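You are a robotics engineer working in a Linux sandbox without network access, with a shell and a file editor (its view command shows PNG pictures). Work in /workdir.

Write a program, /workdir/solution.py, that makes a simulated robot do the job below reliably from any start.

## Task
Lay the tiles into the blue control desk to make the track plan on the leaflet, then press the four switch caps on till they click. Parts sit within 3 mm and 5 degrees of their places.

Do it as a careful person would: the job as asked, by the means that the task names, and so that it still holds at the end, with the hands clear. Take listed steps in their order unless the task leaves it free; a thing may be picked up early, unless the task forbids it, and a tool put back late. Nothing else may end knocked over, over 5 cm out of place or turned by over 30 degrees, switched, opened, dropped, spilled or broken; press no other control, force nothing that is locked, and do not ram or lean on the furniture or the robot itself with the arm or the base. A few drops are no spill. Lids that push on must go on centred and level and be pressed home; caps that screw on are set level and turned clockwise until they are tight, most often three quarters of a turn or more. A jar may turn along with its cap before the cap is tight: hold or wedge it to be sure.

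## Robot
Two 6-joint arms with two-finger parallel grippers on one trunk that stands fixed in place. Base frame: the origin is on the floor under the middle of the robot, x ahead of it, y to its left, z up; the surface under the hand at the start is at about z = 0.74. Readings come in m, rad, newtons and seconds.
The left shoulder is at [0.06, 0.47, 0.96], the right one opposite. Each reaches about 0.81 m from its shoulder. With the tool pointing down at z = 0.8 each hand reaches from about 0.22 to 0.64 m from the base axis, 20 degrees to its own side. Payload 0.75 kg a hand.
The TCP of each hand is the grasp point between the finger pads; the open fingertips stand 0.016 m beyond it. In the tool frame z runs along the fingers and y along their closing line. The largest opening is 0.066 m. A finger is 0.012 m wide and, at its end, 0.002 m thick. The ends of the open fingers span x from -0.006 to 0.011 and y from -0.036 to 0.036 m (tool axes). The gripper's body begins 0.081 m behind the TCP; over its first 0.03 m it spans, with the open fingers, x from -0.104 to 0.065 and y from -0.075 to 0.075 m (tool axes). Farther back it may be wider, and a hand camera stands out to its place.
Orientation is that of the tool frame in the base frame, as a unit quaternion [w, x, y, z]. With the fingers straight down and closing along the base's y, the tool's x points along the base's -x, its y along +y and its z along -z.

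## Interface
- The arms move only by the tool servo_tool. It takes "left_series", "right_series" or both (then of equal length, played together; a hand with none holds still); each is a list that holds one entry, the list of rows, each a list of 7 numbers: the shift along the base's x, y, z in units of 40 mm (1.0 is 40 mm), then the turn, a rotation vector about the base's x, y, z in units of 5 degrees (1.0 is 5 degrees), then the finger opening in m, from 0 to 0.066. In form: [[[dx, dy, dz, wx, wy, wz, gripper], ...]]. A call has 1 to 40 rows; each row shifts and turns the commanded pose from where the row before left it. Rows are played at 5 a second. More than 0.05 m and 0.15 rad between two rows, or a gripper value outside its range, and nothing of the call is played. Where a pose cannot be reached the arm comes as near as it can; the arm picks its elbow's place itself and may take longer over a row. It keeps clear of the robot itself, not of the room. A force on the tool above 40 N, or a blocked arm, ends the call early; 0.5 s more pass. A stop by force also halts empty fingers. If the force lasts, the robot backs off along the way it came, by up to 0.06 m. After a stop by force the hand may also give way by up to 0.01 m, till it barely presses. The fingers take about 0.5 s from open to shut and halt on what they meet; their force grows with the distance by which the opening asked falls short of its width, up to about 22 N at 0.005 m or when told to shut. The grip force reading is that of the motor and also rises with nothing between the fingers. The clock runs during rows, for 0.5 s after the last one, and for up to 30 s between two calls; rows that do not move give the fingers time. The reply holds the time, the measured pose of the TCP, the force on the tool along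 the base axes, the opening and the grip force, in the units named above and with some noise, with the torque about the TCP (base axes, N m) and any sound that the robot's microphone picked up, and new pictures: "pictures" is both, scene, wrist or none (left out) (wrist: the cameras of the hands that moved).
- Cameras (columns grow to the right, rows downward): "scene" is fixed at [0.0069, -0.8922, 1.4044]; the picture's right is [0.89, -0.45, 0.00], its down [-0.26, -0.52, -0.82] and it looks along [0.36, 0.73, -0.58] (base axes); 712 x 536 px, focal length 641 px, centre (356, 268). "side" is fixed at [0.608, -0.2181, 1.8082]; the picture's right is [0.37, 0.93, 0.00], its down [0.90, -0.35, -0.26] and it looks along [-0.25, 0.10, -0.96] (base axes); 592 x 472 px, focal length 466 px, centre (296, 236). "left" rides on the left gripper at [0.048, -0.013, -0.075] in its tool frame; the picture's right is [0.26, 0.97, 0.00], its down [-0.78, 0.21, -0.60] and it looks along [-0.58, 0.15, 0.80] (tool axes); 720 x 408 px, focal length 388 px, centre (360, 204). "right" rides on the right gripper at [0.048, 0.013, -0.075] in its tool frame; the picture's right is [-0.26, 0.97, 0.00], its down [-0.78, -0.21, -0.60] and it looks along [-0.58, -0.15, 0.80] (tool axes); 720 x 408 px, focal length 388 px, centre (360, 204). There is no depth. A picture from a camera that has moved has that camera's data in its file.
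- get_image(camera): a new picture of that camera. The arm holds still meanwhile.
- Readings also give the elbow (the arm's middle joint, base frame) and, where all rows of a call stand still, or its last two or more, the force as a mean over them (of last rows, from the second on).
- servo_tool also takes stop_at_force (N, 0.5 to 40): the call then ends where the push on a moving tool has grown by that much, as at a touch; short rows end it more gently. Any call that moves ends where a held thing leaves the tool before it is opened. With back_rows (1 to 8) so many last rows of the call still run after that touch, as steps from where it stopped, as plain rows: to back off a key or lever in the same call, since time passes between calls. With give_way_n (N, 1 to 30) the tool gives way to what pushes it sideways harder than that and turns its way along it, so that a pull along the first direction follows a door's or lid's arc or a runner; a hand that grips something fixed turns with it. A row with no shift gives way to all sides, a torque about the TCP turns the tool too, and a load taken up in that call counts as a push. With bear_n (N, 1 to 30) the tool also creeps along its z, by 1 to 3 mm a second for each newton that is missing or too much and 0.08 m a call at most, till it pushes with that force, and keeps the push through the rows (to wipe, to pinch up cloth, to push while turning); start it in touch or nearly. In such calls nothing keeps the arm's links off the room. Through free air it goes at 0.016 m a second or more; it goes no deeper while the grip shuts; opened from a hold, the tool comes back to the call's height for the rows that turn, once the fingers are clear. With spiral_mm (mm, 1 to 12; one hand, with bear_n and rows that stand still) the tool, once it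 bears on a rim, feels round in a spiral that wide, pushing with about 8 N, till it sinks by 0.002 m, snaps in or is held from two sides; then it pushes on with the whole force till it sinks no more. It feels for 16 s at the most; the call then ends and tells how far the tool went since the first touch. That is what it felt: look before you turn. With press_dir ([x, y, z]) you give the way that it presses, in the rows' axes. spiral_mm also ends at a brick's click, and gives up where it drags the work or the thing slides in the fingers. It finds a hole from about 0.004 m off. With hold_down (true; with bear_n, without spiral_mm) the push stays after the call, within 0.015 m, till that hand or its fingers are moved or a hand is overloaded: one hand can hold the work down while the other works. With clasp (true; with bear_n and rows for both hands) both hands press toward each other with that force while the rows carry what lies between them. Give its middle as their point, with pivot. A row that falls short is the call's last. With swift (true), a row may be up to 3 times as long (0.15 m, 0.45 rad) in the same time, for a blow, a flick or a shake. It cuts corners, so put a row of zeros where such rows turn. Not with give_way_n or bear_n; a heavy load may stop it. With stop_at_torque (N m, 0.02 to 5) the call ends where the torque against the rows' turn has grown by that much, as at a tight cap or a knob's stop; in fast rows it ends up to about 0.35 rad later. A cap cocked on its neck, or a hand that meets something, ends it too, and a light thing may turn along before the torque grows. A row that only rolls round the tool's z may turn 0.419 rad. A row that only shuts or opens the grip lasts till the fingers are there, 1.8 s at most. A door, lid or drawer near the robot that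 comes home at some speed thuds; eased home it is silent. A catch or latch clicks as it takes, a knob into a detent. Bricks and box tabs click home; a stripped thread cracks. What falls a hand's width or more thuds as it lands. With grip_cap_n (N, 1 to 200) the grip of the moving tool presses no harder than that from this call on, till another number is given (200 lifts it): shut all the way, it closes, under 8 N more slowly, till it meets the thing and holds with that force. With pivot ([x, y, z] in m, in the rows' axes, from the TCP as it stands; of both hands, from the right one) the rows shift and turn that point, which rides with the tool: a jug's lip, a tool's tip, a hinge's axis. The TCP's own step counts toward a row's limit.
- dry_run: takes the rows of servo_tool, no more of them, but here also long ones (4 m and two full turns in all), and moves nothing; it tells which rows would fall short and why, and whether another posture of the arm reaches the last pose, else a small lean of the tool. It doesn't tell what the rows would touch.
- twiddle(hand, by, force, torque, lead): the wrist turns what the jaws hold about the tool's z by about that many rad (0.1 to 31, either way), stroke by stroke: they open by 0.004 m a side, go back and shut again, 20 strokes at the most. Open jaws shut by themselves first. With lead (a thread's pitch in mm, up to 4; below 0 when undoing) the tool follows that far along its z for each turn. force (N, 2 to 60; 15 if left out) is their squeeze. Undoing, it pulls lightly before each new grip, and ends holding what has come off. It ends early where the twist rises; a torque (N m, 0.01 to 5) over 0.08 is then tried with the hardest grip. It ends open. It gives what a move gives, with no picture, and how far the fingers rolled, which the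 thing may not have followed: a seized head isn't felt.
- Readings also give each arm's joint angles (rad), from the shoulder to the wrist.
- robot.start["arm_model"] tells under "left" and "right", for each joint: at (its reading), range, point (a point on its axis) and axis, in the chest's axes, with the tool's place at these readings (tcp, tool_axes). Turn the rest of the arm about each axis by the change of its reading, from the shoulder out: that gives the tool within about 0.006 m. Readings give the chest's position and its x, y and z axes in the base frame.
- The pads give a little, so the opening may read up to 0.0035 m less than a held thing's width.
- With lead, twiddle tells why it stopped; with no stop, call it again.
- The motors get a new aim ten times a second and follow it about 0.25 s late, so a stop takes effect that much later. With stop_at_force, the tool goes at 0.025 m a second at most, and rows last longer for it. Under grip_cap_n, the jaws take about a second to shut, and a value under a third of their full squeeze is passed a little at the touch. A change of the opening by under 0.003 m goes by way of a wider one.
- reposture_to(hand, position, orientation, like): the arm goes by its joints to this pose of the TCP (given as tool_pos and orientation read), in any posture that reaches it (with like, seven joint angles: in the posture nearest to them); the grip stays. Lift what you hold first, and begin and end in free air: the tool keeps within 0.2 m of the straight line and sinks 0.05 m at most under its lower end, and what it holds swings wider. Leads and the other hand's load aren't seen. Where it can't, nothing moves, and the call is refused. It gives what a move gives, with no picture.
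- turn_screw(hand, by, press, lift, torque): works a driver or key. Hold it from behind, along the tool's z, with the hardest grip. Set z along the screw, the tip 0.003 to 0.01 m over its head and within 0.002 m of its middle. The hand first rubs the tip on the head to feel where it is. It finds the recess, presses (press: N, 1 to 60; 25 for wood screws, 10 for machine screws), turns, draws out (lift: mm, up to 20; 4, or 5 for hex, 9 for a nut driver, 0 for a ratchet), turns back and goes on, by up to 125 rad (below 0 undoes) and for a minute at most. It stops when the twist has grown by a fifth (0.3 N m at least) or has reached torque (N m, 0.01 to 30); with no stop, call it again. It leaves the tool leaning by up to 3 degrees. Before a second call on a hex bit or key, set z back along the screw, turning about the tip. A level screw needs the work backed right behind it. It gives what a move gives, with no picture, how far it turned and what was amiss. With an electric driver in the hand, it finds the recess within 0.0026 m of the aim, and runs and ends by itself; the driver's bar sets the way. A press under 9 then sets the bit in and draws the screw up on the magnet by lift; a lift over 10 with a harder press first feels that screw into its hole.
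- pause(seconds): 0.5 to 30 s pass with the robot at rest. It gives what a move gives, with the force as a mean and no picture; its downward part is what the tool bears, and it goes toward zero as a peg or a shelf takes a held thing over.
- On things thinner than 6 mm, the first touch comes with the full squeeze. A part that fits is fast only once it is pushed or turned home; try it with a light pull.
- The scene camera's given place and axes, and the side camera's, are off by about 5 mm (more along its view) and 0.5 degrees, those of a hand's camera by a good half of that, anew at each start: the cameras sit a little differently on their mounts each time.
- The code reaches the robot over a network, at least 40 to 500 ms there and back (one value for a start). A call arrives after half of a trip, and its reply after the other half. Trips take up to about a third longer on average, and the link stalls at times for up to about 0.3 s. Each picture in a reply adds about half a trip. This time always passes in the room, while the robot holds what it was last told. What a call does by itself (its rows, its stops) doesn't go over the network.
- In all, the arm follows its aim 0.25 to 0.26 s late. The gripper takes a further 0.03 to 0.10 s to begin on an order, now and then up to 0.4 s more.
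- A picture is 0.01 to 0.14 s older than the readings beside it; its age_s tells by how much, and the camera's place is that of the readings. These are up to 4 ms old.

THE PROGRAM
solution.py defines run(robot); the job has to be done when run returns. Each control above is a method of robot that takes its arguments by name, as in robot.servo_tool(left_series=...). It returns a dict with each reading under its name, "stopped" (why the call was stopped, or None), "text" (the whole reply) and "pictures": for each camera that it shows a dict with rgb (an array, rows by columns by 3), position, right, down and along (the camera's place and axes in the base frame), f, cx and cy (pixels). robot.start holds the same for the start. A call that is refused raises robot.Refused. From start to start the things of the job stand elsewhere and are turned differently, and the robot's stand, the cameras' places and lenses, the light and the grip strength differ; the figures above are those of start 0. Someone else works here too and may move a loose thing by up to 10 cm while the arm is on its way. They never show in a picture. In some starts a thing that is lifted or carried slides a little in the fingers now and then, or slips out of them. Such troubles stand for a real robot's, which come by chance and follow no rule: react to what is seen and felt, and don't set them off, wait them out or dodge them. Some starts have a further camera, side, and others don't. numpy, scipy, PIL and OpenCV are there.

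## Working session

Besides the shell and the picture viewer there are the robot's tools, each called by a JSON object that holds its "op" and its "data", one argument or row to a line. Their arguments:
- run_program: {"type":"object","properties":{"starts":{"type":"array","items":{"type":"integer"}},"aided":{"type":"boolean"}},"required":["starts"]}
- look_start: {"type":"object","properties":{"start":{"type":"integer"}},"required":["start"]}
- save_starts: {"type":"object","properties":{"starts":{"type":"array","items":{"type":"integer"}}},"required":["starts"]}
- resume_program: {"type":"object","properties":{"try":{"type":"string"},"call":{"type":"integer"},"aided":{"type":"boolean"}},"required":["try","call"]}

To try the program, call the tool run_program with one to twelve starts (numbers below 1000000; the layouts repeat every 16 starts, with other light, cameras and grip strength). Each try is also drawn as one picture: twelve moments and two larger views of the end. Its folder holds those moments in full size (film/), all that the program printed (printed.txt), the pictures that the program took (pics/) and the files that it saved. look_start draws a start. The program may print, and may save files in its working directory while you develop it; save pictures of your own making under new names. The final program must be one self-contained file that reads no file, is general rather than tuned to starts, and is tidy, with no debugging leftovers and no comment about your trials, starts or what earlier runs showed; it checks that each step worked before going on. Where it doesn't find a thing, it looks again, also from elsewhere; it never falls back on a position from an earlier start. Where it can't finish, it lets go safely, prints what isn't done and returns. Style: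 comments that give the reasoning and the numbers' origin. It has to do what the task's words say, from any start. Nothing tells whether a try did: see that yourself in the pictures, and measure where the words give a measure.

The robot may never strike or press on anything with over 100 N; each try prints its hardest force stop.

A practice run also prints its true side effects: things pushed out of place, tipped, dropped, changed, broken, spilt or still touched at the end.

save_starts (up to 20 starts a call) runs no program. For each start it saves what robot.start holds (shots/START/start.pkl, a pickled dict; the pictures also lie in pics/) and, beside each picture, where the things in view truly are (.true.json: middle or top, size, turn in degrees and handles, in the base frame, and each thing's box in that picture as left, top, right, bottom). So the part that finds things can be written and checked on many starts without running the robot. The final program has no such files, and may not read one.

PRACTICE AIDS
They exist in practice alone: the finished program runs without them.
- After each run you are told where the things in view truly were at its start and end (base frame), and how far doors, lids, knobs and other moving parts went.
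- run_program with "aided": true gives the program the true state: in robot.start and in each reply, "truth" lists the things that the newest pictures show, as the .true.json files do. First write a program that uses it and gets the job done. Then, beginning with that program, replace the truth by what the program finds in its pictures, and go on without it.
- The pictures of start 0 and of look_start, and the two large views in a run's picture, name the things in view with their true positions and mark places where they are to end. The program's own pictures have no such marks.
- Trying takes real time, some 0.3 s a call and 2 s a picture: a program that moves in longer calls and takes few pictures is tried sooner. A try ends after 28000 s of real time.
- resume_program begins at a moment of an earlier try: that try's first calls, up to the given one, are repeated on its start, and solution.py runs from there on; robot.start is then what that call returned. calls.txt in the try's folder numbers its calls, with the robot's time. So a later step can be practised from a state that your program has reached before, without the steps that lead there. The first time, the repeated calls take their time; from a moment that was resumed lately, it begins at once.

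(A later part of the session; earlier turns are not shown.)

```bash
cd /workdir && wc -l src/*.py && cat build.sh devtail.py
```

```text
    51 src/00_head.py
   138 src/10_geom.py
   176 src/20_edges.py
    69 src/30_models.py
   309 src/35_parts.py
    77 src/40_calib.py
    94 src/50_room.py
   268 src/60_arm.py
   428 src/70_scene.py
   178 src/80_plan.py
   259 src/90_job.py
  2047 total
#!/bin/bash
# build.sh [final]
cd /workdir
if [ "$1" = final ]; then cat src/*.py | grep -v '# DEV$' > solution.py; else cat src/*.py devtail.py $1 > solution.py; fi
python3 -c "import ast;ast.parse(open('solution.py').read())" && wc -l solution.py


# ---- development only
import pickle as _pickle, time as _time
np.set_printoptions(precision=1, suppress=True, linewidth=220)
_STATE = {"n": 0, "pic": 0, "t": 0.0, "file": "dbg.txt"}
def note(*a):
    with open(_STATE["file"], "a") as f: print("c%d p%d %.0fs" % (_STATE["n"], _STATE["pic"], _STATE["t"]), *a, file=f)
def show(pose):
    v = to_vector(pose); return "%s %s" % (v[:3] * 1000, v[3:] / DEG)
class Recorder:
    def __init__(s, robot):
        s.robot = robot; s.start = robot.start; s.Refused = robot.Refused
        s.live = type(robot).__name__ != "Replay"
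        s.log("start", {}, robot.start)
    def log(s, name, kw, r):
        if not s.live: return
        r = dict(r); r["pictures"] = {c: {k: v for k, v in p.items() if k != "rgb"} for c, p in (r.get("pictures") or {}).items()}
        with open("log.pkl", "ab") as f: _pickle.dump((name, kw, r, _STATE["pic"]), f)
    def __getattr__(s, name):
        def call(**kw):
            r = getattr(s.robot, name)(**kw)
            _STATE["n"] += 1; _STATE["pic"] += bool(r.get("pictures")); _STATE["t"] = r.get("time_s", _STATE["t"])
            s.log(name, kw, r)
            extra = [l for l in r["text"].split("\n") if not l.startswith(("left_", "right_", "chest", "time", "stops so far", "stopped in")) and "allow a turn" not in l]
            if r["stopped"] or (extra and name != "get_image"): note("  !!", r["stopped"], extra)
            return r
        return call

main = run
def run(robot):
    import traceback
    t0 = _time.time(); c0 = _time.process_time()
    try: main(Recorder(robot))
    except Exception: print(traceback.format_exc()[-1500:])
    note("real %.0f s, cpu %.0f s" % (_time.time() - t0, _time.process_time() - c0))
```

```bash
cd /workdir && cat src/00_head.py src/10_geom.py src/20_edges.py src/30_models.py
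```

```text
"""Lay twelve tiles into the control desk and press the four switch caps on.

The arms' readings are several degrees off, so the hand cameras calibrate them:
every picture of the desk, of a loose part or of the fingers refines one model of
joint offsets and camera mounts.  Each part is then measured where it lies, measured
again in the fingers, set into its place and checked there in a picture.

Lengths are in metres and angles in radians.  A pose is a 4 x 4 matrix; unless told
otherwise it maps a thing's own frame into the base frame.  The frame of a part or of
the desk lies in the middle of its top face, with z up.
"""
import contextlib
import functools
import itertools
import math

import cv2
import numpy as np
from numpy.lib.stride_tricks import sliding_window_view
from scipy.spatial.transform import Rotation

MM = 0.001
DEG = math.pi / 180
UP = np.array([0.0, 0.0, 1.0])
HANDS = ("left", "right")
TABLE_Z = 0.74                      # given in the task

# Sizes of the kit, measured in close pictures of the hand cameras.
PITCH = 46 * MM                     # from pocket to pocket
POCKET_HALF = 18.5 * MM             # a tile's foot has 0.5 mm of play and a 2 mm chamfer
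POCKET_DEPTH = 12 * MM
DESK_HALF = np.array([106.0, 83.0]) * MM
DESK_TOP = TABLE_Z + 26 * MM
PIN_HEIGHT = 20 * MM                # of the switches' pins over the desk
TILE_HALF = 22.5 * MM
TILE_HEIGHT = 22 * MM
TILE_SEAT = 10.5 * MM               # a laid tile's top over the desk; its wide head stays outside
CAP_RADIUS = 10 * MM
CAP_DISC = 6.12 * MM                # radius of the grey disc on a cap's top
CAP_HEIGHT = 16 * MM
CAP_SEAT = 27 * MM                  # a pressed cap's top over the desk

# The leaflet's plan in the order of its steps: back, middle and front row, each from
# left to right.  The desk's x runs to the right and its y away from the yellow strip.
# Each entry is a tile's kind and how many quarter turns it lies from PRINTS.
PLAN = (
    (("buffer stop", 2), ("platform", 0), ("curve", 1), ("engine shed", 1)),
    (("signal", 0), ("points", 0), ("points", 2), ("mirrored points", 0)),
    (("blank", 0), ("curve", 3), ("straight", 0), ("turntable", 0)),
)
CAP_PLAN = (("black cap", 1, 1), ("black cap", 1, 2), ("black cap", 1, 3), ("green cap", 2, 3))


# ---------------------------------------------------------------- poses

def rot_y(angle):
    c, s = math.cos(angle), math.sin(angle)
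    return np.array([[c, 0, s], [0, 1, 0], [-s, 0, c]])


def rot_z(angle):
    c, s = math.cos(angle), math.sin(angle)
    return np.array([[c, -s, 0], [s, c, 0], [0, 0, 1]])


def make_pose(rotation=None, position=(0, 0, 0)):
    pose = np.eye(4)
    if rotation is not None:
        pose[:3, :3] = rotation
    pose[:3, 3] = position
    return pose


def level_pose(x, y, z, yaw=0.0):
    return make_pose(rot_z(yaw), (x, y, z))


def invert(pose):
    return make_pose(pose[:3, :3].T, -pose[:3, :3].T @ pose[:3, 3])


def apply(pose, points):
    return np.asarray(points) @ pose[:3, :3].T + pose[:3, 3]


def shifted(pose, shift):
    return make_pose(pose[:3, :3], pose[:3, 3] + shift)


def from_vector(vector):
    """The pose of six numbers: a shift and a rotation vector."""
    return make_pose(cv2.Rodrigues(np.array(vector[3:6], float))[0], vector[:3])


def to_vector(pose):
    return np.r_[pose[:3, 3], Rotation.from_matrix(pose[:3, :3]).as_rotvec()]


def yaw_of(pose):
    return math.atan2(pose[1, 0] - pose[0, 1], pose[0, 0] + pose[1, 1])


def tilt_of(pose):
    return math.acos(np.clip(pose[2, 2], -1, 1))


def wrap(angle, period=2 * math.pi):
    return (angle + period / 2) % period - period / 2


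def apart(a, b):
    """How far two poses lie from each other, seen from above."""
    return math.hypot(*(a[:2, 3] - b[:2, 3]))


def turn_between(a, b):
    return np.linalg.norm(to_vector(invert(a) @ b)[3:])


def adjoint(pose):
    """Carries a small motion (shift, turn) from the pose's own frame into its parent's."""
    rotation = pose[:3, :3]
    x, y, z = pose[:3, 3]
    matrix = np.zeros((6, 6))
    matrix[:3, :3] = matrix[3:, 3:] = rotation
    matrix[:3, 3:] = np.array([[0, -z, y], [z, 0, -x], [-y, x, 0]]) @ rotation
    return matrix


# ---------------------------------------------------------------- kinematics

class Chain:
    """One arm: waist, shoulder, elbow and a wrist whose three axes meet in a point.

    Angles are counted as on the right arm; three of the left arm's axes are mirrored.
    """

    def __init__(self, start, hand):
        model = start["arm_model"][hand]
        self.signs = np.array([-1, 1, 1, -1, 1, -1]) if hand == "left" else np.ones(6)
        shoulder, elbow, wrist = (np.array(model["point"][i]) for i in (1, 3, 5))
        self.shoulder = shoulder + np.round(start["chest position"], 3)
        self.upper = np.linalg.norm(elbow - shoulder)
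        self.fore = np.linalg.norm(wrist - elbow)
        self.hand = np.linalg.norm(model["tcp"] - wrist)
        at = self.angles(model["at"])
        forward, _, up = rot_z(-at[0]) @ (elbow - shoulder)
        self.crank = math.atan2(forward, up) - at[1]    # the upper arm is L-shaped
        self.low, self.high = np.delete(np.array(model["range"]), 2, axis=0).T

    def angles(self, reading):
        """The third of the seven readings belongs to no real joint."""
        return np.delete(np.array(reading, float), 2) * self.signs

    def links(self, q):
        """The tool's pose and, for each joint, a point on its axis and the axis."""
        waist = rot_z(q[0])
        elbow = self.shoulder + waist @ rot_y(q[1] + self.crank)[:, 2] * self.upper
        fore = waist @ rot_y(q[1] + q[2]) @ rot_z(q[3])
        wrist = elbow + fore[:, 2] * self.fore
        tool = fore @ rot_y(q[4]) @ rot_z(q[5])
        points = np.array([self.shoulder, self.shoulder, elbow, wrist, wrist, wrist])
        axes = np.array([UP, waist[:, 1], waist[:, 1], fore[:, 2], fore[:, 1], tool[:, 2]])
        return make_pose(tool, wrist + tool[:, 2] * self.hand), points, axes

    def forward(self, q):
        return self.links(q)[0]

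    def jacobian(self, q, point):
        """How a point of the tool's frame shifts, and how the tool turns, with each joint."""
        tool, pivots, axes = self.links(q)
        return np.c_[np.cross(axes, apply(tool, point) - pivots), axes].T

    def inverse(self, tools):
        """Joint angles, elbow up, for one or many poses; out of reach, the elbow is straight."""
        x, y, z = np.moveaxis(tools[..., :3, 3] - tools[..., :3, 2] * self.hand - self.shoulder, -1, 0)
        cosine = (x * x + y * y + z * z - self.upper ** 2 - self.fore ** 2) / (2 * self.upper * self.fore)
        bend = np.arccos(np.clip(cosine, -1, 1))
        waist = np.arctan2(y, x)
        shoulder = (np.arctan2(np.hypot(x, y), z) - self.crank
                    - np.arctan2(self.fore * np.sin(bend), self.upper + self.fore * np.cos(bend)))
        elbow = bend + self.crank
        # The rows of the tool's rotation, taken into the forearm's frame.
        x, y, z = np.moveaxis(tools[..., :3, :3], (-2, -1), (0, 1))
        x, y = x * np.cos(waist) + y * np.sin(waist), y * np.cos(waist) - x * np.sin(waist)
        pitch = shoulder + elbow
        x, z = x * np.cos(pitch) - z * np.sin(pitch), z * np.cos(pitch) + x * np.sin(pitch)
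        return np.stack([waist, shoulder, elbow, np.arctan2(y[2], x[2]),
                         np.arccos(np.clip(z[2], -1, 1)), np.arctan2(z[1], -z[0])], axis=-1)


# ---------------------------------------------------------------- pictures and edges
# A thing's outline is an array of samples.  Each row holds a point, the edge's direction
# and four weights.  Three are on red, green and blue: the weighted sum is higher on the left
# of the edge than on its right, so a shape that stands out is drawn counterclockwise.  The
# fourth tells how much any other change of colour counts, for edges before unknown ground.

def line_edge(a, b, weights, step=1.5 * MM):
    a, b = np.array(a, float), np.array(b, float)
    length = np.linalg.norm(b - a)
    count = max(1, round(length / step))
    shares = np.arange(1, count + 1)[:, None] / (count + 1)
    return np.hstack([a + shares * (b - a), np.tile(np.r_[(b - a) / length, weights], (count, 1))])


def polygon_edges(corners, z, weights, step=1.5 * MM):
    corners = [(x, y, z) for x, y in corners]
    return np.vstack([line_edge(a, b, weights, step) for a, b in zip(corners, corners[1:] + corners[:1])])


def moved_edges(pose, edges):
    return np.c_[apply(pose, edges[:, :3]), edges[:, 3:6] @ pose[:3, :3].T, edges[:, 6:]]


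def disc(radius, centre=(0, 0)):
    angles = np.arange(0, 360, 10) * DEG
    return np.c_[np.cos(angles), np.sin(angles)] * radius + centre


def box(x0, x1, y0, y1):
    return np.array([(x0, y0), (x1, y0), (x1, y1), (x0, y1)], float)


def square(half):
    return box(-half, half, -half, half)


def sample(image, pixels):
    """The image at an array of (column, row) places, shaped rows x columns x 2."""
    pixels = np.clip(pixels, -9, 9999).astype(np.float32)
    return cv2.remap(image, pixels, None, cv2.INTER_LINEAR, borderMode=cv2.BORDER_REPLICATE)


class View:
    """One picture.  For a hand's camera it also keeps the joint angles it was taken at."""

    def __init__(self, picture, hand=None, q=None, opening=None):
        self.rgb = cv2.GaussianBlur(np.asarray(picture["rgb"], np.float32), (0, 0), 0.7)
        self.focal = picture["f"]
        self.centre = np.array([picture["cx"], picture["cy"]]) - 0.5
        axes = np.array([picture["right"], picture["down"], picture["along"]]).T
        self.camera = make_pose(Rotation.from_matrix(axes).as_matrix(), picture["position"])
        self.hand, self.q, self.opening = hand, q, opening
        self.uncover()

    def uncover(self):
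        self.clear = np.zeros(self.rgb.shape[:2], np.uint8)
        self.clear[3:-3, 3:-3] = 1

    def cover(self, points, margin):
        """Leave out the polygon through points (camera frame), widened by some pixels."""
        polygon = [np.round(self.project(points)).astype(np.int32)]
        cv2.fillPoly(self.clear, polygon, 0)
        cv2.polylines(self.clear, polygon, True, 0, 2 * margin)

    def project(self, points):
        return points[..., :2] / np.maximum(points[..., 2:], MM) * self.focal + self.centre

    def pixels_of(self, points):
        return self.project(apply(invert(self.camera), points))

    def shows(self, pixels):
        rows, columns = self.clear.shape
        return self.clear[np.clip(pixels[..., 1] + 0.5, 0, rows - 1).astype(int),
                          np.clip(pixels[..., 0] + 0.5, 0, columns - 1).astype(int)] > 0

    def from_above(self, area, z, cell):
        """The picture redrawn on a level plane: colours, where they are valid, and places."""
        x0, x1, y0, y1 = area
        x, y = np.meshgrid(np.arange(x0, x1, cell), np.arange(y0, y1, cell))
        places = np.dstack([x, y, np.full_like(x, z)])
        pixels = self.pixels_of(places)
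        return sample(self.rgb, pixels), self.shows(pixels), places

    def normals(self, edges, pose):
        """Where samples fall in the picture, and the unit steps to their left."""
        points = apply(pose, edges[:, :3])
        pixels = self.project(points)
        along = self.project(points + edges[:, 3:6] @ pose[:3, :3].T * 1e-5) - pixels
        along /= np.linalg.norm(along, axis=1, keepdims=True) + 1e-12
        return pixels, np.c_[along[:, 1], -along[:, 0]]

    def find_edges(self, edges, pixels, normals, radius):
        """For each sample: how far off the edge lies, its strength, and its brighter side."""
        steps = np.arange(-radius - 3, radius + 4)
        colours = sample(self.rgb, pixels[:, None] + steps[:, None] * normals[:, None])
        change = colours[:, 2:] - colours[:, :-2]
        slope = np.maximum(np.einsum("nsc,nc->ns", change, edges[:, 6:9]), abs(change).max(2) * edges[:, 9:])
        inner = slope[:, 2:-2]
        peaks = inner * (inner >= slope[:, 1:-3]) * (inner >= slope[:, 3:-1])
        peaks = peaks * (1 - 0.5 * (steps[3:-3] / (radius + 0.5)) ** 2)
        row, best = np.arange(len(edges)), peaks.argmax(1) + 2
        around = np.arange(-2, 3)
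        hump = np.maximum(slope[row[:, None], best[:, None] + around] - 0.4 * slope[row, best, None], 1e-9)
        left, right = colours[row, best + 3].sum(1) + 10, colours[row, best - 1].sum(1) + 10
        return steps[best + 1] + hump @ around / hump.sum(1), peaks.max(1), (left - right) / (left + right)


MIN_CONTRAST = 7            # grey levels over two pixels; the grain stays under it
BLOOM = (0.6, 0.15)         # pixels by which full white spreads over black: mean and spread


class Fit:
    """An outline fitted to a view.  Its pose is given in the camera's frame.

    spread tells how far the pose may stray from the guess, along and about its own axes.
    quality is the share of the visible samples that lie on an edge, and merit ranks rival fits.
    """

    def __init__(self, view, edges, guess, spread, radii, start=None):
        self.pose, self.info = guess if start is None else start, np.zeros((6, 6))
        self.quality, self.visible, self.count, self.merit = 0.0, 0.0, 0, -math.inf
        prior = np.diag(1 / np.r_[spread, BLOOM[1]] ** 2)
        bloom = BLOOM[0]
        for radius in radii:
            pixels, normals = view.normals(edges, self.pose)
            shown = view.shows(pixels)
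            if shown.sum() < 8:
                return
            pixels, normals, points = pixels[shown], normals[shown], edges[shown, :3]
            offset, strength, brighter = view.find_edges(edges[shown], pixels, normals, radius)
            found = pixels + normals * offset[:, None]
            for step in range(4):
                seen = apply(self.pose, points)
                miss = ((found - view.project(seen)) * normals).sum(1) + bloom * brighter
                slope = np.c_[normals, -(normals * seen[:, :2]).sum(1) / seen[:, 2]]
                slope = slope * view.focal / seen[:, 2:] @ self.pose[:3, :3]
                jacobian = np.c_[slope, np.cross(points, slope), -brighter]
                # Neighbouring samples share their errors: each counts as good to half a pixel.
                weight = 4 * (strength > MIN_CONTRAST) / (1 + (miss / max(0.8, radius * 0.6 ** step)) ** 2) ** 2
                info = jacobian.T @ (jacobian * weight[:, None])
                pull = np.r_[to_vector(invert(self.pose) @ guess), BLOOM[0] - bloom]
                change = np.linalg.solve(info + prior, jacobian.T @ (weight * miss) + prior @ pull)
                self.pose, bloom = self.pose @ from_vector(change), bloom + change[6]
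        self.info = info[:6, :6] - np.outer(info[6, :6], info[6, :6]) / (info[6, 6] + prior[6, 6])
        self.count = int(((strength > MIN_CONTRAST) & (abs(miss) < 1.0)).sum())
        self.quality, self.visible = self.count / shown.sum(), shown.mean()
        self.merit = self.count * self.quality / (1 + pull @ prior @ pull / 300)


def search_fit(view, edges, guess, spread, enough=0.8, tries=12, radii=(12, 6, 3, 2)):
    """The best of several fits that begin at the guess or around it, and look near or far."""
    random = np.random.default_rng(0)
    best = Fit(view, edges, guess, spread, radii)
    for turn in range(tries):
        if best.quality >= enough:
            break
        start = guess @ from_vector(random.normal(size=6) * spread * min(turn, 1))
        fit = Fit(view, edges, guess, spread, radii if turn % 2 else (4, 3, 2, 2), start)
        best = max(best, fit, key=lambda fit: fit.merit)
    return best


def spread_of(shift, height, tilt, turn):
    """A spread for Fit from millimetres and degrees."""
    return np.array([shift * MM, shift * MM, height * MM, tilt * DEG, tilt * DEG, turn * DEG])


def behind(eye, points, pose, half, height):
    """Which points a square block hides from the eye.  The block hangs under its pose."""
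    to_block = invert(pose)
    eye, points = apply(to_block, eye), apply(to_block, points)
    ray = points - eye + 1e-12
    a, b = (np.array([-half, -half, -height]) - eye) / ray, (np.array([half, half, 0]) - eye) / ray
    return np.minimum(a, b).max(1) < np.minimum(np.maximum(a, b).min(1), 1)


# ---------------------------------------------------------------- what things look like

def cell_pose(row, column):
    """A pocket's mouth in the desk's frame; row 0 is the back row."""
    return level_pose((column - 1.5) * PITCH, (1 - row) * PITCH, 0)


CELLS = list(itertools.product(range(3), range(4)))
PINS = [shifted(cell_pose(row, column), UP * PIN_HEIGHT) for _, row, column in CAP_PLAN]
STRIP = box(-60, 60, -81, -72) * MM         # the yellow strip along the desk's front
DESK_EDGES = np.vstack(
    [polygon_edges(square(1) * DESK_HALF, 0, (-0.7, 0, 0.8, 0), step=2.5 * MM),
     polygon_edges(STRIP, 0.3 * MM, (0.7, 0.3, -0.3, 0), step=2.5 * MM)]
    + [polygon_edges(square(POCKET_HALF) + cell_pose(*cell)[:2, 3], 0, (0.2, -0.3, -1, 0), step=2.5 * MM)
       for cell in CELLS])

# One finger in the tool's frame, in mm from its pad, traced in the hand camera's picture:
# down the far edge, over the tip, up the near edge and round the knuckle.
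FINGER = np.array([(-32.5, 9, -74), (-11.55, 3, -14), (-1.05, 0, 16), (8.8, 0, 16), (8.8, 2.1, 16),
                   (13.8, 12.85, -9), (19, 23.6, -34), (23, 27, -41), (23, 70, -41), (-32, 70, -74)]) * MM


def finger_outline(side, opening):
    return (FINGER + (0, opening / 2, 0)) * (1, side, 1)


def finger_edges(opening):
    edges = []
    for side in (1, -1):
        points, weights = finger_outline(side, opening), np.array([1, 1, 1, 0]) * side / 3
        edges += [line_edge(points[i], points[i + 1], weights, step=1.2 * MM) for i in (1, 2, 4)]
    return np.vstack(edges)


def front_share(view, desk):
    """How much of the desk's long rims shows as this pose has it: yellow in front, not so behind."""
    front = np.linspace(np.r_[STRIP[[0, 3]].mean(0), 0], np.r_[STRIP[[1, 2]].mean(0), 0], 24)[2:-2]
    pixels = view.pixels_of(apply(desk, [front, -front]))
    colours, shown = sample(view.rgb, pixels), view.shows(pixels)
    yellow = colours[..., 0] > 1.25 * colours[..., 2]
    return ((yellow == [[True], [False]]) & shown).sum() / max(shown.sum(), 10)


def find_desk(view, area, yaws):
    """The place in the area where the picture best matches a blue plate with dark pockets."""
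    cell = 4 * MM
    colours, valid, places = view.from_above(area, DESK_TOP, cell)
    red, green, blue = np.moveaxis(colours + 8, 2, 0)
    wood = valid & (red > 1.3 * blue)
    is_blue = np.float32(valid & (blue > 1.15 * red) & (green > 1.05 * red))
    is_dark = np.float32(valid & (red < 0.55 * np.median(red[wood] if wood.any() else red)))
    u, v = np.meshgrid(*[np.arange(-38, 39) * cell] * 2)
    best_score, best = -math.inf, None
    for yaw in yaws:
        x, y = u * math.cos(yaw) + v * math.sin(yaw), v * math.cos(yaw) - u * math.sin(yaw)
        outside = np.maximum(abs(x) - DESK_HALF[0], abs(y) - DESK_HALF[1])
        pockets = ((outside < -18 * MM) & (abs(wrap(x - PITCH / 2, PITCH)) < POCKET_HALF)
                   & (abs(wrap(y, PITCH)) < POCKET_HALF))
        strip = (abs(x) < STRIP[1, 0]) & (y > STRIP[0, 1]) & (y < STRIP[2, 1])
        plate = (outside < 0) & ~pockets & ~strip
        around = (outside > 8 * MM) & (outside < 25 * MM)
        pockets, strip, plate, around = (np.float32(m / m.sum()) for m in (pockets, strip, plate, around))
        score = (cv2.filter2D(is_blue, -1, plate - 0.5 * (around + pockets) - 0.3 * strip)
                 + cv2.filter2D(is_dark, -1, 0.3 * (pockets - around - strip)))
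        if score.max() > best_score:
            best_score, best = score.max(), level_pose(*places.reshape(-1, 3)[score.argmax()], yaw)
    return best
```

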